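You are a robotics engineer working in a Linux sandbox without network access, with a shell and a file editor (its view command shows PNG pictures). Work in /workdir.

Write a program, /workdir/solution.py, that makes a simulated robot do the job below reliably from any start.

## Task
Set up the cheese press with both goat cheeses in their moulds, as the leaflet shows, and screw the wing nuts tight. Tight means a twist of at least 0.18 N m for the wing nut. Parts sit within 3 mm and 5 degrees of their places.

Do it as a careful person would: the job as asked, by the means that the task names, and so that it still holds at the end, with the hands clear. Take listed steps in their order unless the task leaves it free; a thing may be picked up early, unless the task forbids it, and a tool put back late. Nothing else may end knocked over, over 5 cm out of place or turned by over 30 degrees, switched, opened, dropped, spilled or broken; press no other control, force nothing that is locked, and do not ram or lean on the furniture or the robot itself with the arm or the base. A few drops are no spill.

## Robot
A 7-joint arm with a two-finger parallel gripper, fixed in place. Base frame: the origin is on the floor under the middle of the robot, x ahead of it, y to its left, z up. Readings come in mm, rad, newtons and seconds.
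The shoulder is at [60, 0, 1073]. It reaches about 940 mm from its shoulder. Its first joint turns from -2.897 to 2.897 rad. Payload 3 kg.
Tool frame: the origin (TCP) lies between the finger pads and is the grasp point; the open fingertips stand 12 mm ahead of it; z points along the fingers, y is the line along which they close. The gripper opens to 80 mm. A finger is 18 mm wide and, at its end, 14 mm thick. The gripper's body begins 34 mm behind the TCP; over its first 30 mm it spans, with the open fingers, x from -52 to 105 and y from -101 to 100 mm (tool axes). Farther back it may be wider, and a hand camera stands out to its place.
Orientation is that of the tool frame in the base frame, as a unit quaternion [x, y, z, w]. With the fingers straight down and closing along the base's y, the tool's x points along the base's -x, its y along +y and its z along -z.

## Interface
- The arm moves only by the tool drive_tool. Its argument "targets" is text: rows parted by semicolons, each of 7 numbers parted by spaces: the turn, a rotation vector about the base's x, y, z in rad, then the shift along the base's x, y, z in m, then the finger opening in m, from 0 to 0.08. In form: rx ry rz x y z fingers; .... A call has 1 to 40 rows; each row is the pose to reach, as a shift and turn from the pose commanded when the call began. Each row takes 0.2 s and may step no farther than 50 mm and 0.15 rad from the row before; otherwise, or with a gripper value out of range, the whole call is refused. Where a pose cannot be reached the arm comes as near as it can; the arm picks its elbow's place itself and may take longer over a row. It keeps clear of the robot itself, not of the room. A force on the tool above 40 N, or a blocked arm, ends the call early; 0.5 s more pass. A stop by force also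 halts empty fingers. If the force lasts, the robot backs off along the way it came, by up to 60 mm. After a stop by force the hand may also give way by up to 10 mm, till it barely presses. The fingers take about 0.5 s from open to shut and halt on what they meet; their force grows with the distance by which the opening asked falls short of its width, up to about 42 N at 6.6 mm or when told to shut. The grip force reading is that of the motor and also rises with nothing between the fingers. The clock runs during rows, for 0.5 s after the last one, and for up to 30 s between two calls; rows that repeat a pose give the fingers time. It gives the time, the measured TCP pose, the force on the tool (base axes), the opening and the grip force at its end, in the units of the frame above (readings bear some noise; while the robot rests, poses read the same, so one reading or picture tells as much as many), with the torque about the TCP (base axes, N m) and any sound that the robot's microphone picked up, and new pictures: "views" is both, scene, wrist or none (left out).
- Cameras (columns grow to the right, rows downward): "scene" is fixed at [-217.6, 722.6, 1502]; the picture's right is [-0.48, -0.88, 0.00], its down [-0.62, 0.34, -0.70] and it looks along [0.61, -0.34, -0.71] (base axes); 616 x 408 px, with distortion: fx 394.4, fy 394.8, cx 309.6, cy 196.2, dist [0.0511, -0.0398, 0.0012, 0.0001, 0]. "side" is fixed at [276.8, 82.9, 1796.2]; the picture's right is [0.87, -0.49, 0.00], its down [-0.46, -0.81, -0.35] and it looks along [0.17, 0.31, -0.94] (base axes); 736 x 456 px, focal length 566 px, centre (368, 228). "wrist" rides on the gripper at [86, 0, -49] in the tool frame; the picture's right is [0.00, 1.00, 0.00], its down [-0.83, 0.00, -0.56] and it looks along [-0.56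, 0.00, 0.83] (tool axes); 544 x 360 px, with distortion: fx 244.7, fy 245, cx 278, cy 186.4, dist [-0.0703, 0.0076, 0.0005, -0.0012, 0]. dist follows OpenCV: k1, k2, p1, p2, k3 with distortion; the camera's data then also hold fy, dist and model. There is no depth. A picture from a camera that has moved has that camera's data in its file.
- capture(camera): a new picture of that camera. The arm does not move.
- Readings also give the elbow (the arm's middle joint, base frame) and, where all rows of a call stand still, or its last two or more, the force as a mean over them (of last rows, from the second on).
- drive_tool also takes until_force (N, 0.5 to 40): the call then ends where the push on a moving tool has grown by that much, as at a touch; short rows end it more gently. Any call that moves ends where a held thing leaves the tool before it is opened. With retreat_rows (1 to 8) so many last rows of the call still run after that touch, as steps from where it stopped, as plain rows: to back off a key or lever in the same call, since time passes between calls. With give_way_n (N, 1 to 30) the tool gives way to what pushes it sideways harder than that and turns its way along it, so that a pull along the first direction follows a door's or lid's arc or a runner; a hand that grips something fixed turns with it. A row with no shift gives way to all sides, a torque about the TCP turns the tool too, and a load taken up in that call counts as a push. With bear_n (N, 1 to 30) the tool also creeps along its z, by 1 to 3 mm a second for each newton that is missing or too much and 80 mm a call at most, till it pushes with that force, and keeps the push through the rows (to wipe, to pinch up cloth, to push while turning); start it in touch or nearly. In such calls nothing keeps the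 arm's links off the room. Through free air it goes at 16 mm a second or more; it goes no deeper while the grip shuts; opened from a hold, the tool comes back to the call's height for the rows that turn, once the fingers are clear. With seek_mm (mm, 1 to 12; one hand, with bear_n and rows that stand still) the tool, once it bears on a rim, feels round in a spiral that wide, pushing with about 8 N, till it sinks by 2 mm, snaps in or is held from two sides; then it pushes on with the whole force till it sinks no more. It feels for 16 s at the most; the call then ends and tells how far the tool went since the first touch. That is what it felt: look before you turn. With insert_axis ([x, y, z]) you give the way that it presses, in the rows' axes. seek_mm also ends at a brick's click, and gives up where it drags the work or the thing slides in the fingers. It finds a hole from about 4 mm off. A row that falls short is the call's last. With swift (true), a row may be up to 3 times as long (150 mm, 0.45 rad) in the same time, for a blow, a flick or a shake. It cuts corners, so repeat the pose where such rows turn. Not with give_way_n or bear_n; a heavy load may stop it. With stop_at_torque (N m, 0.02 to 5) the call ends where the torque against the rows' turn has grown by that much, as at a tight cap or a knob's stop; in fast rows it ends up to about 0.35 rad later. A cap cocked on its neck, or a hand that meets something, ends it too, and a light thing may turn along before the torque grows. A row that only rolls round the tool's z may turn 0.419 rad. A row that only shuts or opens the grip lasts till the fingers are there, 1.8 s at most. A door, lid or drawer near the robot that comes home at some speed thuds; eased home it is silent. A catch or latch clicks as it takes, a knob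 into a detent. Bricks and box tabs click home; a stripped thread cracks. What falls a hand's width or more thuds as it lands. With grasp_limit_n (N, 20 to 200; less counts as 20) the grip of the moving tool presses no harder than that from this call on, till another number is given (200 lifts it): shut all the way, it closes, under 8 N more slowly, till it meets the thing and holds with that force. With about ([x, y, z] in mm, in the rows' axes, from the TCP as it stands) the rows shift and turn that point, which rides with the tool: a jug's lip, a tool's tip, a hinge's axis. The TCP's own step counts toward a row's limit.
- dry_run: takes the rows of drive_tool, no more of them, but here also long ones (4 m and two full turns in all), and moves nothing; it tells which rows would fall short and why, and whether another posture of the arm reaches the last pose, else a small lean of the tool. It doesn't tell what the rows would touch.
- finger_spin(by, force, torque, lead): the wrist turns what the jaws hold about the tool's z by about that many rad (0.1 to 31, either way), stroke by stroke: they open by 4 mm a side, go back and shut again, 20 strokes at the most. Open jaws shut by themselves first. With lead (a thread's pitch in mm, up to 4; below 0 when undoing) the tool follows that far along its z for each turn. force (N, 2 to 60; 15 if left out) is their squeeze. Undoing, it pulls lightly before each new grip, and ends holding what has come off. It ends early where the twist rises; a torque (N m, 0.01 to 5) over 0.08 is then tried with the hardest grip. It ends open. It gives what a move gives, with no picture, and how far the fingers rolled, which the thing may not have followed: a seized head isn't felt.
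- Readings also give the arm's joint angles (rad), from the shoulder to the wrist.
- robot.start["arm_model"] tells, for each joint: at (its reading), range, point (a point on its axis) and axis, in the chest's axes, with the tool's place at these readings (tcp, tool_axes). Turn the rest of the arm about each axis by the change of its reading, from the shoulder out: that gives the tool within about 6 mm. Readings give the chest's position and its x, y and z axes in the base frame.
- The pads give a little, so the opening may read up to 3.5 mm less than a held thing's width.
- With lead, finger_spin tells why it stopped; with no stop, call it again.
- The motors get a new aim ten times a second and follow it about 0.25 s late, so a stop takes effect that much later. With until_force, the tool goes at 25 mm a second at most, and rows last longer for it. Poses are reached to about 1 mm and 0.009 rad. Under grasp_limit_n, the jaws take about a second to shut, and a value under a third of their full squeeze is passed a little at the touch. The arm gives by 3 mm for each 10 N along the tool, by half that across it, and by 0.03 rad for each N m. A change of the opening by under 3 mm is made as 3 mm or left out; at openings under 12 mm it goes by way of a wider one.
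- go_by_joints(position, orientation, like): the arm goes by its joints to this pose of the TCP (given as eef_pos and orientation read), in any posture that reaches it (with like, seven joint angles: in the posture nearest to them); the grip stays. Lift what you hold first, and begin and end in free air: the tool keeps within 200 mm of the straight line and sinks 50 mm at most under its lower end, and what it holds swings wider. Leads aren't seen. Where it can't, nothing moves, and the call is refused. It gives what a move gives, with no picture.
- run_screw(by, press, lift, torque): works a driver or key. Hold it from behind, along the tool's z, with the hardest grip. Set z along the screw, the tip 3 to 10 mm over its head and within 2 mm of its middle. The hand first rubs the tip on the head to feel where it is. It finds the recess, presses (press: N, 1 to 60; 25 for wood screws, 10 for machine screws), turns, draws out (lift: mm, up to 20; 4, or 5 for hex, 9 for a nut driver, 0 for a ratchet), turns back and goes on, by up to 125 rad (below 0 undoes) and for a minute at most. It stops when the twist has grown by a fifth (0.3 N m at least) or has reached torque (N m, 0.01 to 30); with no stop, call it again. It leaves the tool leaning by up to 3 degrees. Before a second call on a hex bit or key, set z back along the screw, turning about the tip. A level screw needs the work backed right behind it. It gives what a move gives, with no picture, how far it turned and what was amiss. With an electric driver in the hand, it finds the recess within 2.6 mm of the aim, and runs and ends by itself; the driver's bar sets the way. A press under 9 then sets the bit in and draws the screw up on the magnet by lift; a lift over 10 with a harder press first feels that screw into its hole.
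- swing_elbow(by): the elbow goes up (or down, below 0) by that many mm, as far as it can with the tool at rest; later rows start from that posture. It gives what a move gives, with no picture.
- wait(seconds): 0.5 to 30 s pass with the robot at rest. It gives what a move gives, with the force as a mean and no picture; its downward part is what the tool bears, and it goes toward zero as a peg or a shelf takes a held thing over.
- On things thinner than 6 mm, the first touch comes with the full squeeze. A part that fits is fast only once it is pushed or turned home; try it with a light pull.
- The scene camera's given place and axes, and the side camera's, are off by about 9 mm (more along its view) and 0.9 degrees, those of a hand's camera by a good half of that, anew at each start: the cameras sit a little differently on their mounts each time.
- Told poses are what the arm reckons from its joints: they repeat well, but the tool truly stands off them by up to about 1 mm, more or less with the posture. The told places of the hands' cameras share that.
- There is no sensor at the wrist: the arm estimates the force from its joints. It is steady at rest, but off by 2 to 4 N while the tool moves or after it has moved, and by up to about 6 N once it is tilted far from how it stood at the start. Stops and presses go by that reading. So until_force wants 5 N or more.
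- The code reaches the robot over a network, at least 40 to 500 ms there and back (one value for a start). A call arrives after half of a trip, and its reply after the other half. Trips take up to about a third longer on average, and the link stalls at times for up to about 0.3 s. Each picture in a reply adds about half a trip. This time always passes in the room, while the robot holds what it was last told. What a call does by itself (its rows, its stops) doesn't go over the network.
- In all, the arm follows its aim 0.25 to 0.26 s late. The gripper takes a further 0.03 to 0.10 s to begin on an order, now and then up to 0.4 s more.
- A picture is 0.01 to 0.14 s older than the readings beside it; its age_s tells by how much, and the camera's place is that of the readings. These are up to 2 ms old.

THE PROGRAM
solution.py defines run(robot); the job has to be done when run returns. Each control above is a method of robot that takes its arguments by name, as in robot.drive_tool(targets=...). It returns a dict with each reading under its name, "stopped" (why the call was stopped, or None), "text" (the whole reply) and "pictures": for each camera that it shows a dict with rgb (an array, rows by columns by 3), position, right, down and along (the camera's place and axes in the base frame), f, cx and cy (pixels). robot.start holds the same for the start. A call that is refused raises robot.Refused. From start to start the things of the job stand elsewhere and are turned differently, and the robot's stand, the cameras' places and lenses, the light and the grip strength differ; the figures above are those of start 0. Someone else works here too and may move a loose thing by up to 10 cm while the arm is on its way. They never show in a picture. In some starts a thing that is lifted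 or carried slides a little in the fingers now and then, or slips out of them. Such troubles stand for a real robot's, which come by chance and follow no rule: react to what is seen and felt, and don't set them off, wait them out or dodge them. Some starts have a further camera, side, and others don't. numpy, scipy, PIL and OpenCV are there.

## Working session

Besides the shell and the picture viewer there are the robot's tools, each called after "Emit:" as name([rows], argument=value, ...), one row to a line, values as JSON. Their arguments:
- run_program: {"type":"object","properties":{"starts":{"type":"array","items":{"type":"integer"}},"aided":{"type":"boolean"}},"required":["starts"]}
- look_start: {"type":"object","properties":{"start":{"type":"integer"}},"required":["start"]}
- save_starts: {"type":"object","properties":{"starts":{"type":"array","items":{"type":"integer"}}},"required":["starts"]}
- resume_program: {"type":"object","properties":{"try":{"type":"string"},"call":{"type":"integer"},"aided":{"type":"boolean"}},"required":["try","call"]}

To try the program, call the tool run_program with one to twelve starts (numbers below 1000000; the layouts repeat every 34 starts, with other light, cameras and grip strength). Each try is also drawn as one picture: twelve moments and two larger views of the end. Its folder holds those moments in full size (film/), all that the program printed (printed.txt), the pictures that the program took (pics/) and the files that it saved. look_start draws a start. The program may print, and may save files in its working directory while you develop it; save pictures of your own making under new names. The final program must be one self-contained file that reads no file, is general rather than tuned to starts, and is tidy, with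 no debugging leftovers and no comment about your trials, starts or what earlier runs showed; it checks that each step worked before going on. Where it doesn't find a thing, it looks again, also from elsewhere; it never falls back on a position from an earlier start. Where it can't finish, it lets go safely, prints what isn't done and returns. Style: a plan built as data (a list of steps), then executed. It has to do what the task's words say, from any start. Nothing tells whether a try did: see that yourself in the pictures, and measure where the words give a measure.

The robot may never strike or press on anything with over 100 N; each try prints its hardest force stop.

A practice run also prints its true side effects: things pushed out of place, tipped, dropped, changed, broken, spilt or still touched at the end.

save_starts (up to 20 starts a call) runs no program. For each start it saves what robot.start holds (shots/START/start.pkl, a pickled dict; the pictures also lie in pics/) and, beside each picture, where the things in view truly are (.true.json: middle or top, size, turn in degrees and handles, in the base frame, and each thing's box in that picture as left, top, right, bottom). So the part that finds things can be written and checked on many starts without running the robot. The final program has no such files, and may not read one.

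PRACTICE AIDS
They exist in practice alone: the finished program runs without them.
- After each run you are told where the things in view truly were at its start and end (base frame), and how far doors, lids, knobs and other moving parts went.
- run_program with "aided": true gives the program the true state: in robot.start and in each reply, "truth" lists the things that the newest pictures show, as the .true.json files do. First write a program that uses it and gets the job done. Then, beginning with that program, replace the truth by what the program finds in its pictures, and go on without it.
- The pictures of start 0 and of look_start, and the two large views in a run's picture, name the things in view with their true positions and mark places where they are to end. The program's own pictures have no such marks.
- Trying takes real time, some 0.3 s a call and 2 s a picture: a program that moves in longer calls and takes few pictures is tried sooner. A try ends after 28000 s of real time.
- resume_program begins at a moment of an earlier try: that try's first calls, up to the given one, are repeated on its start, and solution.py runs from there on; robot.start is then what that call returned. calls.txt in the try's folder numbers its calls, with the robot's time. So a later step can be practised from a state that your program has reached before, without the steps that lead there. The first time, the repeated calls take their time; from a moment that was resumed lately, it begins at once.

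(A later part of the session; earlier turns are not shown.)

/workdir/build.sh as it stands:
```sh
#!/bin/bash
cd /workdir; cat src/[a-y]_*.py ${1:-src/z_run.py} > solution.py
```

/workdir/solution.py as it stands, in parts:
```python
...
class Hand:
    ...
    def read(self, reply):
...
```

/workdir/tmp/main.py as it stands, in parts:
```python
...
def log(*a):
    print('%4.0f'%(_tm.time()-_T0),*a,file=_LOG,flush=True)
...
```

```bash
cd /workdir && ./build.sh && cp -r src tmp/src_047 && cp solution.py tmp/solution_047.py && python3 - <<'E'
import ast,re,collections
s=open('/workdir/solution.py').read(); t=ast.parse(s)
names=collections.Counter(re.findall(r'[A-Za-z_]\w*',s))
defs=set()
for n in ast.walk(t):
    if isinstance(n,(ast.FunctionDef,ast.ClassDef)): defs.add(n.name)
    if isinstance(n,ast.Name) and isinstance(n.ctx,ast.Store): defs.add(n.id)
    if isinstance(n,ast.Attribute) and isinstance(n.ctx,ast.Store): defs.add(n.attr)
    if isinstance(n,ast.alias): defs.add(n.asname or n.name)
    if isinstance(n,ast.arg): defs.add(n.arg)
print('once:',[d for d in defs if names[d]<2])
print(len(s.splitlines()), max(map(len,s.splitlines())))
print(re.findall(r'.*(?:open\(|pickle|truth|import os|start \d|trial run|TODO).*',s))
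E
grep -n "#" solution.py | grep -v "^[0-9]*:# ---" ; sed -n 1,30p solution.py
```

```text
once: ['__matmul__', '__call__']
1868 120
[]
168:TINT_AXES = np.array([[1, 0, -1], [0.56, -1, 0.44], [0, 1, 0]], np.float32)   # warmth, lack of green, lightness
391:NUT_ROLL, NUT_SLUMP = 17.8, 125.0    # how a nut lies: rolled onto one wing tip, or tilted onto both
669:        self.low[3] = 0.5   # short of a stretched elbow
1186:# the width of a round part where it is held, and the height of the fingertips over its foot
1298:        self.askew = False    # whether the held part may sit in the fingers quite otherwise than in_hand tells
1576:    TIGHT = 0.42    # N m: enough over the 0.18 asked for to outweigh the noise of the arm's readings
1664:OFF_CENTRE = {"mould": 1.1, "cheese": 1.6}    # what passes; the follower's play comes on top of the mould's offset
"""Sets up the cheese press: pan, two moulds, two cheeses, two followers and the bar, then two wing nuts, screwed tight.

Things are found by fitting their shapes to the edges in the hand camera's pictures. Lengths are in mm, angles in
degrees unless they are the arm's joints. The steps of the job are listed in PLAN, at the end.
"""
from collections import Counter
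from itertools import chain, product

import cv2
import numpy as np
from scipy import ndimage
from scipy.spatial import ConvexHull
from scipy.spatial.transform import Rotation

X, Y, Z = np.eye(3)


# ---------------------------------------------------------------- poses

def unit(v):
    return v / np.maximum(np.linalg.norm(v, axis=-1, keepdims=True), 1e-9)


def turn(axis, degrees):
    return cv2.Rodrigues(unit(np.asarray(axis, float)) * np.radians(degrees))[0]


def angle(a, b):
    return np.degrees(np.arccos(np.clip(unit(a) @ unit(b), -1, 1)))
```

Emit:
run_program(starts=[164,165,166,167,168,169,170,171,172,173,174,175])

```text
start 164: the program ran to its end; ended at 971 s after 318 calls; force stops 0; side effects: none; picture: runs/047_start164/film.png
truly, at the start (base frame, mm): cheese press base middle [601.0, -171.0, 802.0], turned -92.0 degrees; whey pan middle [532.0, 109.0, 757.0], turned 76.0 degrees; cheese mould middle [679.0, 247.0, 773.0], turned 4.0 degrees; fresh goat cheese middle [627.0, -451.0, 765.0], turned 52.0 degrees; wooden follower middle [626.0, -357.0, 768.0], turned 160.0 degrees; cheese mould middle [659.0, 50.0, 775.0], turned -90.0 degrees; fresh goat cheese middle [556.0, -480.0, 765.0], turned -90.0 degrees; wooden follower middle [753.0, -354.0, 767.0], turned -105.0 degrees; pressure bar middle [736.0, 105.0, 763.0], turned -90.0 degrees; wing nut middle [741.0, -416.0, 757.0], turned -159.0 degrees; wing nut middle [754.0, -540.0, 749.0], turned -124.0 degrees; mould board middle [641.0, 105.0, 748.0], turned -90.0 degrees
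truly, at the end (base frame, mm): cheese press base middle [603.0, -171.0, 802.0], turned -91.0 degrees; whey pan middle [604.0, -170.0, 764.0], turned 88.0 degrees; cheese mould middle [605.0, -129.0, 786.0], turned -145.0 degrees; fresh goat cheese middle [603.0, -213.0, 780.0], turned -116.0 degrees; wooden follower middle [605.0, -129.0, 817.0], turned -143.0 degrees; cheese mould middle [603.0, -214.0, 786.0], turned -72.0 degrees; fresh goat cheese middle [605.0, -129.0, 780.0], turned -30.0 degrees; wooden follower middle [604.0, -214.0, 817.0], turned -157.0 degrees; pressure bar middle [604.0, -171.0, 844.0], turned -92.0 degrees; wing nut middle [606.0, -69.0, 864.0], turned 5.0 degrees; wing nut middle [601.0, -273.0, 862.0], turned -158.0 degrees; curd board middle [631.0, -435.0, 744.0], turned -90.0 degrees; cheese press leaflet middle [904.0, -170.0, 873.0], turned -93.0 degrees; mould board middle [641.0, 105.0, 748.0], turned -90.0 degrees
Trying to stand the left mould in the pan: the hand was stopped on its way (stopped in row 11: the held thing left the tool; the commanded pose is now the measured one).
Looking for the mould again.
The nut took a twist of 0.43 N m.
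The nut took a twist of 0.42 N m.
The press is set up and both nuts are tight.

start 165: the program ran to its end; ended at 1626 s after 490 calls; force stops 0; side effects: none; picture: runs/047_start165/film.png
truly, at the start (base frame, mm): cheese press base middle [533.0, -83.0, 802.0], turned -88.0 degrees; whey pan middle [460.0, 162.0, 756.0], turned -128.0 degrees; cheese mould middle [602.0, 224.0, 775.0], turned -163.0 degrees; fresh goat cheese middle [589.0, -444.0, 762.0], turned -90.0 degrees; wooden follower middle [603.0, -254.0, 768.0], turned -106.0 degrees; cheese mould middle [677.0, 62.0, 773.0], turned -155.0 degrees; fresh goat cheese middle [453.0, -441.0, 761.0], turned 101.0 degrees; wooden follower middle [586.0, -340.0, 768.0], turned -145.0 degrees; pressure bar middle [587.0, 355.0, 747.0], turned -179.0 degrees; wing nut middle [704.0, -334.0, 749.0], turned -53.0 degrees; wing nut middle [705.0, -431.0, 749.0], turned -5.0 degrees; curd board middle [581.0, -335.0, 744.0], turned -90.0 degrees
truly, at the end (base frame, mm): cheese press base middle [532.0, -83.0, 802.0], turned -88.0 degrees; whey pan middle [533.0, -83.0, 764.0], turned -89.0 degrees; cheese mould middle [534.0, -126.0, 786.0], turned -16.0 degrees; fresh goat cheese middle [534.0, -127.0, 780.0], turned -153.0 degrees; wooden follower middle [534.0, -126.0, 817.0], turned -126.0 degrees; cheese mould middle [532.0, -42.0, 786.0], turned 32.0 degrees; fresh goat cheese middle [532.0, -41.0, 780.0], turned -37.0 degrees; wooden follower middle [533.0, -43.0, 817.0], turned -129.0 degrees; pressure bar middle [533.0, -83.0, 844.0], turned 91.0 degrees; wing nut middle [535.0, -185.0, 862.0], turned -151.0 degrees; wing nut middle [530.0, 18.0, 864.0],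 turned 56.0 degrees; cheese press leaflet middle [858.0, -93.0, 873.0], turned -89.0 degrees; mould board middle [591.0, 205.0, 748.0], turned -90.0 degrees; curd board middle [581.0, -335.0, 744.0], turned -90.0 degrees
Trying to stand the left mould in the pan: the mould is not where it was.
Looking for the mould again.
Trying to put a cheese into the right mould: the hand was stopped on its way (stopped in row 17: the held thing left the tool; the commanded pose is now the measured one).
Looking for the cheese again.
Trying to put a cheese into the right mould: the fingers feel no cheese between them.
Trying to put a cheese into the right mould: the cheese is not where it was.
Looking for the cheese again.
Trying to put a follower on the left cheese: the hand was stopped on its way (stopped in row 3: the held thing left the tool; the commanded pose is now the measured one).
Looking for the follower again.
Trying to set a wing nut on the left rod: the hand was stopped on its way (stopped in row 9: the held thing left the tool; the commanded pose is now the measured one).
Looking for the nut again.
Trying to set a wing nut on the left rod: the hand was stopped on its way (stopped in row 13: the held thing left the tool; the commanded pose is now the measured one).
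Looking for the nut again.
Trying to set a wing nut on the left rod: the hand was stopped on its way (stopped in row 11: the held thing left the tool; the commanded pose is now the measured one).
Looking for the nut again.
Trying to set a wing nut on the left rod: the nut did not come up as it was held.
Looking for the nut again.
The nut took a twist of 0.42 N m.
The nut took a twist of 0.46 N m.
The press is set up and both nuts are tight.

start 166: the program ran to its end; ended at 907 s after 321 calls; force stops 0; side effects: none; picture: runs/047_start166/film.png
truly, at the start (base frame, mm): cheese press base middle [607.0, -86.0, 802.0], turned -81.0 degrees; whey pan middle [512.0, 161.0, 756.0], turned 86.0 degrees; cheese mould middle [612.0, 225.0, 775.0], turned 123.0 degrees; fresh goat cheese middle [556.0, -290.0, 765.0], turned -90.0 degrees; wooden follower middle [727.0, -222.0, 764.0], turned -110.0 degrees; cheese mould middle [622.0, 351.0, 773.0], turned -104.0 degrees; fresh goat cheese middle [566.0, -445.0, 762.0], turned 6.0 degrees; wooden follower middle [628.0, -408.0, 768.0], turned -180.0 degrees; pressure bar middle [736.0, 205.0, 763.0], turned -90.0 degrees; wing nut middle [764.0, -406.0, 748.0], turned 54.0 degrees; wing nut middle [651.0, -344.0, 757.0], turned 0.0 degrees; mould board middle [641.0, 205.0, 748.0], turned -90.0 degrees; curd board middle [631.0, -335.0, 744.0], turned -90.0 degrees; cheese press leaflet middle [891.0, -89.0, 873.0], turned -91.0 degrees
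truly, at the end (base frame, mm): cheese press base middle [607.0, -87.0, 802.0], turned -81.0 degrees; whey pan middle [607.0, -87.0, 764.0], turned 99.0 degrees; cheese mould middle [600.0, -45.0, 786.0], turned -106.0 degrees; fresh goat cheese middle [601.0, -46.0, 780.0], turned -58.0 degrees; wooden follower middle [614.0, -127.0, 817.0], turned -67.0 degrees; cheese mould middle [614.0, -128.0, 786.0], turned -65.0 degrees; fresh goat cheese middle [613.0, -128.0, 780.0], turned 23.0 degrees; wooden follower middle [601.0, -45.0, 817.0], turned -169.0 degrees; pressure bar middle [608.0, -86.0, 844.0], turned -81.0 degrees; wing nut middle [623.0, -187.0, 862.0], turned 64.0 degrees; wing nut middle [591.0, 14.0, 863.0], turned 15.0 degrees; cheese press leaflet middle [891.0, -89.0, 873.0], turned -91.0 degrees; curd board middle [631.0, -335.0, 744.0], turned -90.0 degrees; mould board middle [641.0, 205.0, 748.0], turned -90.0 degrees
Trying to set a wing nut on the right rod: the hand was stopped on its way (stopped in row 19: the held thing left the tool; the commanded pose is now the measured one).
Looking for the nut again.
The nut took a twist of 0.48 N m.
The nut took a twist of 0.42 N m.
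The press is set up and both nuts are tight.

start 167: the program ran to its end; ended at 816 s after 296 calls; force stops 0; side effects: none; picture: runs/047_start167/film.png
truly, at the start (base frame, mm): cheese press base middle [553.0, -128.0, 802.0], turned -88.0 degrees; whey pan middle [511.0, 262.0, 757.0], turned 78.0 degrees; cheese mould middle [609.0, 210.0, 775.0], turned -90.0 degrees; fresh goat cheese middle [506.0, -340.0, 765.0], turned -90.0 degrees; wooden follower middle [589.0, -340.0, 768.0], turned -90.0 degrees; cheese mould middle [474.0, 103.0, 775.0], turned 73.0 degrees; fresh goat cheese middle [506.0, -430.0, 765.0], turned -90.0 degrees; wooden follower middle [585.0, -444.0, 768.0], turned -131.0 degrees; pressure bar middle [690.0, 184.0, 763.0], turned 86.0 degrees; wing nut middle [650.0, -315.0, 757.0], turned 166.0 degrees; wing nut middle [675.0, -368.0, 757.0], turned 57.0 degrees; curd board middle [581.0, -385.0, 744.0], turned -90.0 degrees
truly, at the end (base frame, mm): cheese press base middle [553.0, -128.0, 802.0], turned -88.0 degrees; whey pan middle [554.0, -128.0, 764.0], turned -88.0 degrees; cheese mould middle [555.0, -170.0, 786.0], turned -4.0 degrees; fresh goat cheese middle [553.0, -85.0, 780.0], turned -92.0 degrees; wooden follower middle [553.0, -84.0, 817.0], turned -121.0 degrees; cheese mould middle [553.0, -85.0, 786.0], turned -155.0 degrees; fresh goat cheese middle [555.0, -171.0, 780.0], turned 63.0 degrees; wooden follower middle [555.0, -171.0, 817.0], turned 68.0 degrees; pressure bar middle [554.0, -128.0, 844.0], turned -88.0 degrees; wing nut middle [550.0, -26.0, 863.0], turned -52.0 degrees; wing nut middle [556.0, -230.0, 863.0], turned -93.0 degrees; cheese press leaflet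 middle [855.0, -89.0, 873.0], turned -94.0 degrees; mould board middle [591.0, 155.0, 748.0], turned -90.0 degrees; curd board middle [581.0, -385.0, 744.0], turned -90.0 degrees
The nut took a twist of 0.49 N m.
The nut took a twist of 0.42 N m.
The press is set up and both nuts are tight.

start 168: the program ran to its end; ended at 870 s after 315 calls; force stops 0; side effects: none; picture: runs/047_start168/film.png
truly, at the start (base frame, mm): cheese press base middle [594.0, -123.0, 802.0], turned -90.0 degrees; whey pan middle [511.0, 199.0, 756.0], turned 96.0 degrees; cheese mould middle [659.0, 263.0, 775.0], turned 24.0 degrees; fresh goat cheese middle [556.0, -340.0, 765.0], turned -90.0 degrees; wooden follower middle [632.0, -305.0, 768.0], turned 53.0 degrees; cheese mould middle [655.0, 74.0, 775.0], turned -23.0 degrees; fresh goat cheese middle [556.0, -430.0, 765.0], turned -90.0 degrees; wooden follower middle [639.0, -430.0, 768.0], turned -90.0 degrees; pressure bar middle [772.0, 208.0, 754.0], turned 70.0 degrees; wing nut middle [737.0, -303.0, 757.0], turned -132.0 degrees; wing nut middle [707.0, -403.0, 757.0], turned 26.0 degrees; curd board middle [631.0, -385.0, 744.0], turned -90.0 degrees
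truly, at the end (base frame, mm): cheese press base middle [594.0, -123.0, 802.0], turned -90.0 degrees; whey pan middle [595.0, -123.0, 764.0], turned -90.0 degrees; cheese mould middle [594.0, -165.0, 786.0], turned -19.0 degrees; wooden follower middle [594.0, -80.0, 817.0], turned -74.0 degrees; cheese mould middle [594.0, -81.0, 786.0], turned -20.0 degrees; fresh goat cheese middle [593.0, -166.0, 780.0], turned -74.0 degrees; wooden follower middle [594.0, -166.0, 817.0], turned -60.0 degrees; pressure bar middle [595.0, -123.0, 844.0], turned 90.0 degrees; wing nut middle [594.0, -225.0, 862.0], turned -173.0 degrees; wing nut middle [594.0, -21.0, 863.0], turned 57.0 degrees; mould board middle [641.0, 155.0, 748.0], turned -90.0 degrees; cheese press leaflet middle [893.0, -146.0, 873.0], turned -90.0 degrees; curd board middle [631.0, -385.0, 744.0], turned -90.0 degrees
Looking for the cheese again.
The nut took a twist of 0.45 N m.
The nut took a twist of 0.42 N m.
The press is set up and both nuts are tight.

start 169: the program ran to its end; ended at 959 s after 353 calls; force stops 0; side effects: none; picture: runs/047_start169/film.png
truly, at the start (base frame, mm): cheese press base middle [552.0, 373.0, 802.0], turned -53.0 degrees; whey pan middle [301.0, 522.0, 757.0], turned 108.0 degrees; cheese mould middle [320.0, 712.0, 775.0], turned -47.0 degrees; fresh goat cheese middle [669.0, 188.0, 765.0], turned -45.0 degrees; wooden follower middle [705.0, 248.0, 768.0], turned -47.0 degrees; cheese mould middle [390.0, 599.0, 775.0], turned -36.0 degrees; fresh goat cheese middle [733.0, 124.0, 765.0], turned -45.0 degrees; wooden follower middle [880.0, 181.0, 765.0], turned 7.0 degrees; pressure bar middle [425.0, 743.0, 758.0], turned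 147.0 degrees; wing nut middle [749.0, 353.0, 749.0], turned 56.0 degrees; wing nut middle [773.0, 309.0, 757.0], turned 85.0 degrees; mould board middle [371.0, 613.0, 748.0], turned -46.0 degrees
truly, at the end (base frame, mm): cheese press base middle [552.0, 372.0, 802.0], turned -53.0 degrees; whey pan middle [553.0, 373.0, 764.0], turned 127.0 degrees; cheese mould middle [577.0, 339.0, 786.0], turned -83.0 degrees; fresh goat cheese middle [527.0, 407.0, 780.0], turned -23.0 degrees; wooden follower middle [527.0, 406.0, 817.0], turned -75.0 degrees; cheese mould middle [527.0, 406.0, 786.0], turned 101.0 degrees; fresh goat cheese middle [578.0, 339.0, 780.0], turned 151.0 degrees; wooden follower middle [578.0, 339.0, 816.0], turned -99.0 degrees; pressure bar middle [553.0, 372.0, 843.0], turned -53.0 degrees; wing nut middle [614.0, 291.0, 862.0], turned 74.0 degrees; wing nut middle [491.0, 454.0, 863.0], turned 30.0 degrees; cheese press leaflet middle [754.0, 570.0, 873.0], turned -45.0 degrees; curd board middle [754.0, 209.0, 744.0], turned -45.0 degrees; mould board middle [376.0, 614.0, 748.0], turned -45.0 degrees
The nut took a twist of 0.42 N m.
The nut took a twist of 0.42 N m.
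The press is set up and both nuts are tight.

start 170: the program ran to its end; ended at 941 s after 327 calls; force stops 0; side effects: none; picture: runs/047_start170/film.png
truly, at the start (base frame, mm): cheese press base middle [510.0, 395.0, 802.0], turned -42.0 degrees; whey pan middle [196.0, 634.0, 757.0], turned -74.0 degrees; cheese mould middle [337.0, 666.0, 775.0], turned -127.0 degrees; fresh goat cheese middle [633.0, 224.0, 765.0], turned -45.0 degrees; wooden follower middle [827.0, 294.0, 768.0], turned 76.0 degrees; cheese mould middle [411.0, 576.0, 775.0], turned -86.0 degrees; fresh goat cheese middle [697.0, 160.0, 765.0], turned -45.0 degrees; wooden follower middle [744.0, 352.0, 768.0], turned 27.0 degrees; pressure bar middle [411.0, 701.0, 763.0], turned -45.0 degrees; wing nut middle [692.0, 286.0, 757.0], turned 172.0 degrees; wing nut middle [742.0, 114.0, 749.0], turned 64.0 degrees
truly, at the end (base frame, mm): cheese press base middle [509.0, 393.0, 802.0], turned -42.0 degrees; whey pan middle [509.0, 393.0, 764.0], turned -42.0 degrees; cheese mould middle [541.0, 366.0, 786.0], turned -22.0 degrees; fresh goat cheese middle [478.0, 420.0, 780.0], turned 138.0 degrees; wooden follower middle [542.0, 365.0, 817.0], turned -138.0 degrees; cheese mould middle [478.0, 421.0, 786.0], turned -162.0 degrees; fresh goat cheese middle [539.0, 366.0, 780.0], turned -151.0 degrees; wooden follower middle [478.0, 421.0, 817.0], turned 4.0 degrees; pressure bar middle [509.0, 394.0, 844.0], turned -42.0 degrees; wing nut middle [433.0, 461.0, 863.0], turned -24.0 degrees; wing nut middle [585.0, 325.0, 863.0], turned -39.0 degrees; cheese press leaflet middle [749.0, 605.0, 873.0], turned -47.0 degrees; mould board middle [343.0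, 634.0, 748.0], turned -45.0 degrees; curd board middle [718.0, 245.0, 744.0], turned -45.0 degrees
Trying to set a wing nut on the left rod: the nut can't be put down as it is held.
Looking for the nut again.
The nut took a twist of 0.49 N m.
The nut took a twist of 0.44 N m.
The press is set up and both nuts are tight.

start 171: the program ran to its end; ended at 828 s after 295 calls; force stops 0; side effects: none; picture: runs/047_start171/film.png
truly, at the start (base frame, mm): cheese press base middle [553.0, -189.0, 802.0], turned -94.0 degrees; whey pan middle [463.0, 56.0, 757.0], turned -68.0 degrees; cheese mould middle [625.0, 131.0, 775.0], turned -174.0 degrees; fresh goat cheese middle [671.0, -462.0, 765.0], turned -125.0 degrees; wooden follower middle [573.0, -413.0, 768.0], turned 108.0 degrees; cheese mould middle [484.0, 198.0, 775.0], turned 24.0 degrees; fresh goat cheese middle [506.0, -480.0, 765.0], turned -90.0 degrees; wooden follower middle [589.0, -480.0, 768.0], turned -90.0 degrees; pressure bar middle [684.0, 96.0, 763.0], turned -93.0 degrees; wing nut middle [694.0, -332.0, 749.0], turned -62.0 degrees; wing nut middle [697.0, -534.0, 749.0], turned 159.0 degrees; mould board middle [589.0, 101.0, 748.0], turned -93.0 degrees; cheese press leaflet middle [843.0, -195.0, 873.0], turned -89.0 degrees; curd board middle [581.0, -435.0, 744.0], turned -90.0 degrees
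truly, at the end (base frame, mm): cheese press base middle [552.0, -189.0, 802.0], turned -95.0 degrees; whey pan middle [553.0, -189.0, 764.0], turned 85.0 degrees; cheese mould middle [550.0, -231.0, 786.0], turned 162.0 degrees; fresh goat cheese middle [550.0, -232.0, 780.0], turned -126.0 degrees; wooden follower middle [557.0, -146.0, 817.0], turned -66.0 degrees; cheese mould middle [557.0, -147.0, 786.0], turned -31.0 degrees; fresh goat cheese middle [556.0, -147.0, 780.0], turned 127.0 degrees; wooden follower middle [551.0, -232.0, 817.0], turned -65.0 degrees; pressure bar middle [553.0, -190.0, 844.0], turned -95.0 degrees; wing nut middle [561.0, -87.0, 863.0], turned -70.0 degrees; wing nut middle [544.0, -290.0, 863.0], turned -34.0 degrees; cheese press leaflet middle [843.0, -195.0, 873.0], turned -89.0 degrees; mould board middle [589.0, 101.0, 748.0], turned -93.0 degrees; curd board middle [580.0, -435.0, 744.0], turned -90.0 degrees
Looking for the cheese again.
The nut took a twist of 0.44 N m.
The nut took a twist of 0.43 N m.
The press is set up and both nuts are tight.

start 172: the program ran to its end; ended at 1096 s after 402 calls; force stops 0; side effects: none; picture: runs/047_start172/film.png
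truly, at the start (base frame, mm): cheese press base middle [573.0, 319.0, 802.0], turned -45.0 degrees; whey pan middle [304.0, 486.0, 756.0], turned 165.0 degrees; cheese mould middle [341.0, 667.0, 775.0], turned 171.0 degrees; fresh goat cheese middle [704.0, 153.0, 765.0], turned -45.0 degrees; wooden follower middle [763.0, 212.0, 768.0], turned -45.0 degrees; cheese mould middle [430.0, 588.0, 775.0], turned 43.0 degrees; fresh goat cheese middle [776.0, 6.0, 761.0], turned 119.0 degrees; wooden follower middle [817.0, 175.0, 768.0], turned -126.0 degrees; pressure bar middle [453.0, 662.0, 763.0], turned -44.0 degrees; wing nut middle [747.0, 316.0, 749.0], turned -13.0 degrees; wing nut middle [904.0, 169.0, 757.0], turned 35.0 degrees; mould board middle [388.0, 594.0, 748.0], turned -44.0 degrees
truly, at the end (base frame, mm): cheese press base middle [573.0, 319.0, 802.0], turned -45.0 degrees; whey pan middle [573.0, 318.0, 764.0], turned -45.0 degrees; cheese mould middle [602.0, 289.0, 786.0], turned -33.0 degrees; fresh goat cheese middle [543.0, 349.0, 780.0], turned -29.0 degrees; wooden follower middle [544.0, 350.0, 817.0], turned -3.0 degrees; cheese mould middle [543.0, 349.0, 786.0], turned 15.0 degrees; fresh goat cheese middle [604.0, 288.0, 780.0], turned -169.0 degrees; wooden follower middle [603.0, 290.0, 817.0], turned -47.0 degrees; pressure bar middle [574.0, 319.0, 844.0], turned -45.0 degrees; wing nut middle [501.0, 391.0, 863.0], turned -27.0 degrees; wing nut middle [645.0, 247.0, 863.0], turned -43.0 degrees; cheese press leaflet middle [803.0, 541.0, 873.0], turned -46.0 degrees; curd board middle [789.0, 174.0, 744.0], turned -45.0 degrees; mould board middle [388.0, 594.0, 748.0], turned -44.0 degrees
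Trying to set the pan on the base: the hand was stopped on its way (stopped in row 17: the held thing left the tool; the commanded pose is now the measured one).
Looking for the pan again.
Trying to stand the right mould in the pan: the hand was stopped on its way (stopped in row 6: the held thing left the tool; the commanded pose is now the measured one).
Looking for the mould again.
Trying to stand the right mould in the pan: the hand was stopped on its way (stopped in row 5: the held thing left the tool; the commanded pose is now the measured one).
Looking for the mould again.
Trying to put a follower on the right cheese: the hand was stopped on its way (stopped in row 4: the held thing left the tool; the commanded pose is now the measured one).
Looking for the follower again.
Trying to set a wing nut on the right rod: the hand was stopped on its way (stopped in row 15: the held thing left the tool; the commanded pose is now the measured one).
Looking for the nut again.
The nut took a twist of 0.42 N m.
The nut took a twist of 0.45 N m.
The press is set up and both nuts are tight.

start 173: the program ran to its end; ended at 964 s after 331 calls; force stops 0; side effects: none; picture: runs/047_start173/film.png
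truly, at the start (base frame, mm): cheese press base middle [581.0, -30.0, 802.0], turned -90.0 degrees; whey pan middle [527.0, 183.0, 757.0], turned -3.0 degrees; cheese mould middle [523.0, 327.0, 775.0], turned -103.0 degrees; fresh goat cheese middle [556.0, -240.0, 765.0], turned -90.0 degrees; wooden follower middle [618.0, -207.0, 768.0], turned 2.0 degrees; cheese mould middle [623.0, 352.0, 775.0], turned -69.0 degrees; fresh goat cheese middle [556.0, -330.0, 765.0], turned -90.0 degrees; wooden follower middle [630.0, -393.0, 765.0], turned -176.0 degrees; pressure bar middle [672.0, 155.0, 755.0], turned -93.0 degrees; wing nut middle [699.0, -308.0, 757.0], turned -175.0 degrees; wing nut middle [760.0, -191.0, 749.0], turned 81.0 degrees
truly, at the end (base frame, mm): cheese press base middle [580.0, -30.0, 802.0], turned -90.0 degrees; whey pan middle [580.0, -30.0, 764.0], turned -90.0 degrees; cheese mould middle [581.0, 12.0, 786.0], turned 39.0 degrees; fresh goat cheese middle [580.0, 10.0, 780.0], turned 96.0 degrees; wooden follower middle [580.0, 12.0, 817.0], turned -40.0 degrees; cheese mould middle [581.0, -72.0, 786.0], turned -116.0 degrees; fresh goat cheese middle [581.0, -72.0, 780.0], turned -149.0 degrees; wooden follower middle [581.0, -73.0, 816.0], turned 155.0 degrees; pressure bar middle [581.0, -30.0, 844.0], turned -90.0 degrees; wing nut middle [580.0, 72.0, 863.0], turned -78.0 degrees; wing nut middle [580.0, -132.0, 862.0], turned 41.0 degrees; cheese press leaflet middle [896.0, -18.0, 873.0], turned -91.0 degrees; mould board middle [638.0, 256.0, 748.0], turned -91.0 degrees; curd board middle [631.0, -285.0, 744.0], turned -90.0 degrees
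Trying to set a wing nut on the right rod: the nut has slipped in the fingers.
Looking for the nut again.
The nut took a twist of 0.43 N m.
The nut took a twist of 0.60 N m.
The press is set up and both nuts are tight.

start 174: the program ran to its end; ended at 1020 s after 334 calls; force stops 0; side effects: none; picture: runs/047_start174/film.png
truly, at the start (base frame, mm): cheese press base middle [602.0, -189.0, 802.0], turned -90.0 degrees; whey pan middle [550.0, 201.0, 757.0], turned -66.0 degrees; cheese mould middle [675.0, 222.0, 775.0], turned 86.0 degrees; fresh goat cheese middle [735.0, -513.0, 765.0], turned -98.0 degrees; wooden follower middle [654.0, -397.0, 768.0], turned -91.0 degrees; cheese mould middle [582.0, 41.0, 775.0], turned -109.0 degrees; fresh goat cheese middle [569.0, -486.0, 765.0], turned -91.0 degrees; wooden follower middle [661.0, -469.0, 768.0], turned 30.0 degrees; pressure bar middle [743.0, 56.0, 763.0], turned 92.0 degrees; wing nut middle [739.0, -395.0, 757.0], turned -16.0 degrees; wing nut middle [609.0, -551.0, 749.0], turned -81.0 degrees; mould board middle [645.0, 108.0, 748.0], turned -90.0 degrees
truly, at the end (base frame, mm): cheese press base middle [602.0, -189.0, 802.0], turned -90.0 degrees; whey pan middle [602.0, -189.0, 764.0], turned 90.0 degrees; cheese mould middle [602.0, -231.0, 786.0], turned 152.0 degrees; fresh goat cheese middle [601.0, -231.0, 780.0], turned 166.0 degrees; wooden follower middle [602.0, -147.0, 817.0], turned -55.0 degrees; cheese mould middle [602.0, -146.0, 786.0], turned 31.0 degrees; fresh goat cheese middle [602.0, -146.0, 780.0], turned -60.0 degrees; wooden follower middle [603.0, -231.0, 817.0], turned 29.0 degrees; pressure bar middle [603.0, -189.0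, 844.0], turned -90.0 degrees; wing nut middle [602.0, -87.0, 863.0], turned 56.0 degrees; wing nut middle [601.0, -291.0, 862.0], turned -158.0 degrees; cheese press leaflet middle [903.0, -169.0, 873.0], turned -86.0 degrees; mould board middle [645.0, 108.0, 748.0], turned -90.0 degrees; curd board middle [645.0, -442.0, 744.0], turned -91.0 degrees
Trying to put a follower on the right cheese: the hand was stopped on its way (stopped in row 16: the held thing left the tool; the commanded pose is now the measured one).
Looking for the follower again.
Moving the follower to where it can be taken.
Trying to set a wing nut on the left rod: the nut left the fingers short of its place.
The nut took a twist of 0.44 N m.
The nut took a twist of 0.43 N m.
The press is set up and both nuts are tight.

start 175: the program ran to its end; ended at 1004 s after 342 calls; force stops 0; side effects: none; picture: runs/047_start175/film.png
truly, at the start (base frame, mm): cheese press base middle [588.0, -75.0, 802.0], turned -91.0 degrees; whey pan middle [541.0, 239.0, 757.0], turned -104.0 degrees; cheese mould middle [671.0, 292.0, 775.0], turned 151.0 degrees; fresh goat cheese middle [556.0, -290.0, 765.0], turned -90.0 degrees; wooden follower middle [649.0, -241.0, 768.0], turned -101.0 degrees; cheese mould middle [528.0, 98.0, 775.0], turned -79.0 degrees; fresh goat cheese middle [556.0, -380.0, 765.0], turned -90.0 degrees; wooden follower middle [638.0, -448.0, 764.0], turned 81.0 degrees; pressure bar middle [736.0, 205.0, 763.0], turned -90.0 degrees; wing nut middle [684.0, -363.0, 757.0], turned -122.0 degrees; wing nut middle [758.0, -437.0, 749.0], turned 144.0 degrees; curd board middle [631.0, -335.0, 744.0], turned -90.0 degrees
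truly, at the end (base frame, mm): cheese press base middle [589.0, -76.0, 802.0], turned -90.0 degrees; whey pan middle [589.0, -77.0, 764.0], turned -90.0 degrees; cheese mould middle [588.0, -119.0, 786.0], turned 142.0 degrees; fresh goat cheese middle [589.0, -34.0, 780.0], turned 109.0 degrees; wooden follower middle [589.0, -34.0, 817.0], turned 74.0 degrees; cheese mould middle [589.0, -34.0, 786.0], turned 119.0 degrees; fresh goat cheese middle [589.0, -120.0, 780.0], turned -133.0 degrees; wooden follower middle [589.0, -119.0, 817.0], turned 84.0 degrees; pressure bar middle [590.0, -77.0, 844.0], turned -90.0 degrees; wing nut middle [588.0, 26.0, 864.0], turned 93.0 degrees; wing nut middle [589.0, -178.0, 862.0], turned -106.0 degrees; cheese press leaflet middle [899.0, -94.0, 873.0], turned -91.0 degrees; mould board middle [641.0, 205.0, 748.0], turned -90.0 degrees; curd board middle [631.0, -335.0, 744.0], turned -90.0 degrees
Trying to put a follower on the right cheese: the hand was stopped on its way (stopped in row 13: the held thing left the tool; the commanded pose is now the measured one).
Looking for the follower again.
Trying to put a follower on the right cheese: the hand was stopped on its way (stopped in row 26: the held thing left the tool; the commanded pose is now the measured one).
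Looking for the follower again.
The nut took a twist of 0.42 N m.
The nut took a twist of 0.44 N m.
The press is set up and both nuts are tight.
```

```bash
cd /workdir; cat > dev/judge.py <<'E'
import numpy as np,sys
def judge(txt):
    for line in txt.strip().splitlines():
        name,rest=line.split(':'); v=np.array(rest.split(),float); b=v[:2]; a=np.radians(v[2]); P=v[3:].reshape(-1,2)
        # the nuts (last two) sit on the rods: they refine the base's rounded heading
        u=np.array([np.cos(a),np.sin(a)]); n=P[-1]-P[-2]; n/=np.linalg.norm(n); n*=np.sign(n@u); u=(u+n)/np.linalg.norm(u+n)
        out=[]
        for p in P:
            out.append(min(np.linalg.norm(p-b-u*s) for s in (0,42,-42,102,-102)))
        print(name,'max %.1f'%max(out),np.round(out,1))
E
python3 - <<'E'
import sys; sys.path.insert(0,'/workdir/dev')
from judge import judge
judge('''
164: 603 -171 -91 604 -170 605 -129 603 -213 605 -129 603 -214 605 -129 604 -214 604 -171 606 -69 601 -273
165: 532 -83 -88 533 -83 534 -126 534 -127 534 -126 532 -42 532 -41 533 -43 533 -83 535 -185 530 18
166: 607 -87 -81 607 -87 600 -45 601 -46 614 -127 614 -128 613 -128 601 -45 608 -86 623 -187 591 14
167: 553 -128 -88 554 -128 555 -170 553 -85 553 -84 553 -85 555 -171 555 -171 554 -128 550 -26 556 -230
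168: 594 -123 -90 595 -123 594 -165 594 -80 594 -81 593 -166 594 -166 595 -123 594 -225 594 -21
169: 552 372 -53 553 373 577 339 527 407 527 406 527 406 578 339 578 339 553 372 614 291 491 454
170: 509 393 -42 509 393 541 366 478 420 542 365 478 421 539 366 478 421 509 394 433 461 585 325
171: 552 -189 -95 553 -189 550 -231 550 -232 557 -146 557 -147 556 -147 551 -232 553 -190 561 -87 544 -290
172: 573 319 -45 573 318 602 289 543 349 544 350 543 349 604 288 603 290 574 319 501 391 645 247
173: 580 -30 -90 580 -30 581 12 580 10 580 12 581 -72 581 -72 581 -73 581 -30 580 72 580 -132
174: 602 -189 -90 602 -189 602 -231 601 -231 602 -147 602 -146 602 -146 603 -231 603 -189 602 -87 601 -291
175: 589 -76 -90 589 -77 588 -119 589 -34 589 -34 589 -34 589 -120 589 -119 590 -77 588 26 589 -178
''')
E
```

```text
164 max 2.1 [1.4 1.1 0.9 1.1 1.3 1.1 2.1 1.  0.9 0.1]
165 max 3.0 [1.  1.3 2.2 1.3 1.6 1.3 3.  1.  0.1 1.4]
166 max 1.5 [0.  0.7 0.8 1.5 0.6 0.8 0.8 1.4 0.7 0.3]
167 max 2.4 [1.  0.7 1.7 2.4 1.7 1.2 1.2 1.  0.3 0.3]
168 max 1.4 [1.  0.  1.  0.  1.4 1.  1.  0.  0. ]
169 max 1.5 [1.4 0.6 1.5 0.5 0.5 0.9 0.9 1.  0.7 0.7]
170 max 1.7 [0.  1.3 1.1 1.7 0.3 1.6 0.3 1.  0.2 0.2]
171 max 2.8 [1.  1.6 2.  1.8 1.4 0.4 2.8 1.4 0.5 0.9]
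172 max 1.8 [1.  0.8 0.4 1.5 0.4 1.8 0.8 1.  0.2 0.2]
173 max 2.0 [0.  1.  2.  0.  1.  1.  1.4 1.  0.  0. ]
174 max 1.1 [0.  0.1 0.9 0.1 1.  1.  1.1 1.  0.2 0.8]
175 max 2.0 [1.  1.5 0.1 0.1 0.1 2.  1.  1.4 0.8 0.2]
```

View /workdir/runs/047_start168/film.png

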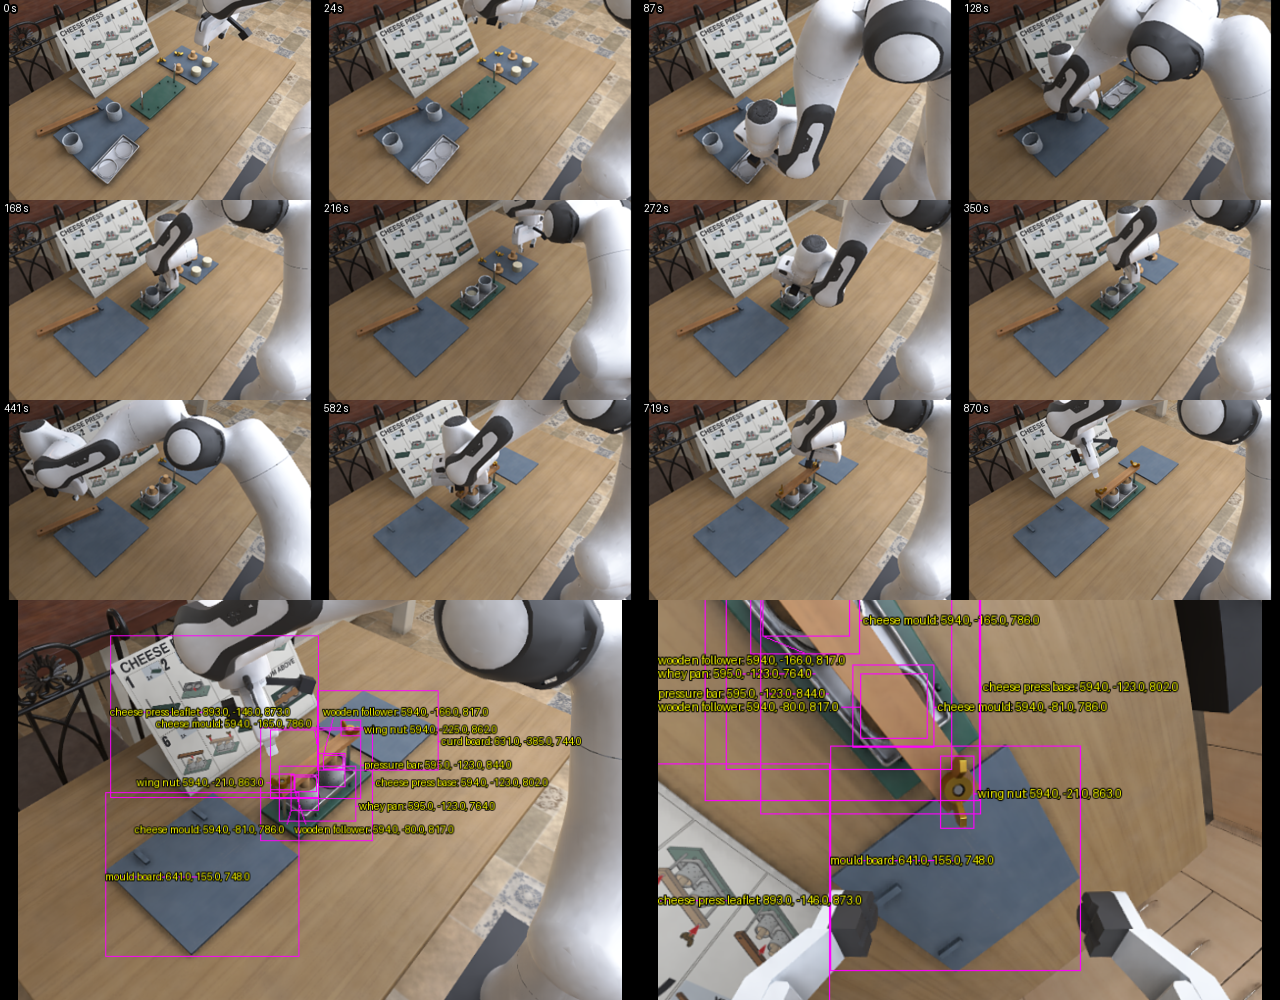

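```bash
cd /workdir && cat > dev/judge.py <<'E'
import numpy as np,sys
def judge(txt):
    """rows: base x y heading | pan | moulds(2) | cheeses(2) | followers(2) | bar | nuts(2)"""
    R=[]
    for line in txt.strip().splitlines():
        name,rest=line.split(':'); v=np.array(rest.split(),float); a=np.radians(v[2]); P=v[3:].reshape(-1,2)
        b=(v[:2]+P[-1]+P[-2])/3
        u=np.array([np.cos(a),np.sin(a)]); n=P[-1]-P[-2]; n/=np.linalg.norm(n); n*=np.sign(n@u); u=(u+2*n)/np.linalg.norm(u+2*n); w=np.array([-u[1],u[0]])
        E=np.array([min([[(p-b)@u-s,(p-b)@w] for s in (0,42,-42,102,-102)],key=np.linalg.norm) for p in P]); R.append(E)
        print(name,'max %.1f'%np.linalg.norm(E,axis=1).max(),np.round(np.linalg.norm(E,axis=1),1))
    R=np.array(R)
    for k,s in dict(pan=[0],mould=[1,2],cheese=[3,4],follower=[5,6],bar=[7]).items():
        e=R[:,s].reshape(-1,2); print(k,'mean',e.mean(0).round(2),'sd',e.std(0).round(2))
    return R
E
python3 - <<'E'
import sys; sys.path.insert(0,'/workdir/dev')
from judge import judge
judge('''
164: 603 -171 -91 604 -170  605 -129 603 -214  605 -129 603 -213  605 -129 604 -214  604 -171 606 -69 601 -273
165: 532 -83 -88 533 -83  534 -126 532 -42  534 -127 532 -41  534 -126 533 -43  533 -83 535 -185 530 18
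166: 607 -87 -81 607 -87  600 -45 614 -128  601 -46 613 -128  601 -45 614 -127  608 -86 623 -187 591 14
167: 553 -128 -88 554 -128  555 -170 553 -85  555 -171 553 -85  555 -171 553 -84  554 -128 550 -26 556 -230
168: 594 -123 -90 595 -123  594 -165 594 -81  593 -166 594 -81  594 -166 594 -80  595 -123 594 -225 594 -21
169: 552 372 -53 553 373  577 339 527 406  578 339 527 407  578 339 527 406  553 372 614 291 491 454
170: 509 393 -42 509 393  541 366 478 421  539 366 478 420  542 365 478 421  509 394 433 461 585 325
171: 552 -189 -95 553 -189  550 -231 557 -147  550 -232 556 -147  551 -232 557 -146  553 -190 561 -87 544 -290
172: 573 319 -45 573 318  602 289 543 349  604 288 543 349  603 290 544 350  574 319 501 391 645 247
173: 580 -30 -90 580 -30  581 12 581 -72  580 10 581 -72  580 12 581 -73  581 -30 580 72 580 -132
174: 602 -189 -90 602 -189  602 -231 602 -146  601 -231 602 -146  603 -231 602 -147  603 -189 602 -87 601 -291
175: 589 -76 -90 589 -77  588 -119 589 -34  589 -120 589 -34  589 -119 589 -34  590 -77 588 26 589 -178
''')
E
cat > tmp/fo.py <<'E'
import pickle,glob,numpy as np,re
for d in sorted(glob.glob('runs/045_start*')):
    S=[pickle.load(open(f,'rb')) for f in glob.glob(d+'/state_*.pkl')]; S.sort(key=lambda s:s['n'])
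    s=[x for x in S if x['step'].startswith('lay the bar')][0]; T=s['things']; b=[t for t in T if t[0]=='base'][0]
    o=lambda k,side:((T[s['parts'][k,side]][2]-b[2])@b[1]-(42*side,0,0))[:2].round(1)
    L=open(d+'/log.txt').read().split('STEP check')[-1]
    print(d[-3:],'mould',o('mould',-1),o('mould',1),'foll',o('follower',-1),o('follower',1),'end',[m for m in re.findall(r'SEATED (?:mould|follower) \S+ \w+ q\S+ \[(\S+ \S+)',L)])
E
python3 tmp/fo.py
```

```text
164 max 1.9 [1.2 0.7 1.2 0.7 0.6 0.7 1.9 0.7 0.4 0.1]
165 max 2.5 [0.7 0.8 1.1 1.8 0.9 0.8 2.5 0.7 0.4 0.8]
166 max 1.2 [0.3 0.4 0.4 1.  0.6 0.6 1.2 1.2 0.4 0.1]
167 max 2.4 [1.  0.7 1.7 1.2 1.7 1.2 2.4 1.  0.2 0.2]
168 max 1.4 [1.  0.  0.  1.4 0.  1.  1.  1.  0.  0. ]
169 max 1.1 [0.9 0.7 0.1 0.4 1.1 0.4 0.1 0.7 0.3 0.2]
170 max 1.7 [0.  1.3 0.3 1.6 1.1 1.7 0.3 1.  0.1 0.1]
171 max 2.7 [0.7 1.3 1.1 1.9 0.2 2.7 1.4 1.5 0.  0.4]
172 max 1.8 [1.  0.8 0.4 1.8 0.4 0.8 1.5 1.  0.2 0.2]
173 max 2.0 [0.  1.  1.  2.  1.  0.  1.4 1.  0.  0. ]
174 max 1.5 [0.3 0.5 1.  0.5 1.  1.5 0.2 1.3 0.  0.3]
175 max 2.0 [1.1 1.3 0.5 2.  0.5 1.  0.5 1.7 0.3 0. ]
pan mean [0.07 0.4 ] sd [0.48 0.5 ]
mould mean [0.01 0.41] sd [0.49 0.6 ]
cheese mean [0.31 0.28] sd [0.99 0.58]
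follower mean [0.18 0.77] sd [0.87 0.63]
bar mean [0.18 0.89] sd [0.58 0.28]
152 mould [-1.   0.1] [-0.9  0.1] foll [-0.4 -0.1] [-0.1  1.5] end ['-0.8 0.1', '-0.5 -0.0', '0.7 -0.1', '0.2 1.2']
153 mould [0.5 0.6] [-0.9  0.6] foll [-0.4 -0.1] [-0.5  0.6] end ['0.3 0.6', '-0.7 0.9', '-1.0 -0.1', '-0.1 0.3']
154 mould [ 0.1 -0.9] [-0.7 -0.8] foll [ 0.1 -0.8] [-0.1 -0.9] end ['-0.2 -0.8', '-0.8 -0.9', '-0.4 -0.1', '0.4 -0.2']
155 mould [-0.6 -0.2] [0.1 1.1] foll [-0.3  0.1] [0.3 0.4] end ['-0.3 -0.9', '-0.1 0.6', '0.9 0.3', '-0.1 -0.6']
156 mould [0.1 0.9] [-0.7  0.2] foll [0.3 0.8] [0.2 1.2] end ['0.0 1.3', '-0.3 0.2', '-0.2 0.3', '0.4 1.3']
157 mould [-0.6  0.8] [-0.7 -0.3] foll [-0.6  0.8] [ 0.2 -0.6] end ['-0.5 0.2', '-0.6 -0.3', '-1.0 1.0', '1.0 0.0']
158 mould [-0.7  0.3] [ 0.9 -0.1] foll [-0.9  0.3] [ 1.  -0.1] end ['-0.6 0.3', '0.8 0.0', '-0.2 0.1', '0.5 -0.3']
159 mould [-0.   0.8] [-0.7  0.2] foll [ 0.8 -0.2] [-0.4  0.9] end ['0.4 0.5', '-0.8 0.4', '-0.2 -0.0', '-0.2 0.8']
160 mould [-0.3 -0. ] [-0.1  0.5] foll [-0.9  0.5] [0.5 0. ] end ['0.0 0.2', '0.1 1.1', '-1.3 0.5', '-0.0 -0.4']
161 mould [0.  0.4] [-0.9 -0.1] foll [-0.6  0.9] [-1.4  0.5] end ['0.2 0.3', '-0.6 -0.5', '-0.7 1.2', '-1.3 1.1']
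162 mould [-0.1  1. ] [ 0.4 -0.3] foll [-0.4  1.5] [ 0.  -0.7] end ['0.1 1.1', '0.7 -0.3', '-0.8 1.3', '-0.5 0.2']
163 mould [-0.7 -0.6] [0.4 0.6] foll [-0.3 -0. ] [0.9 1.5] end ['-0.6 -0.4', '0.5 0.3', '0.1 0.2', '0.8 1.2']
```

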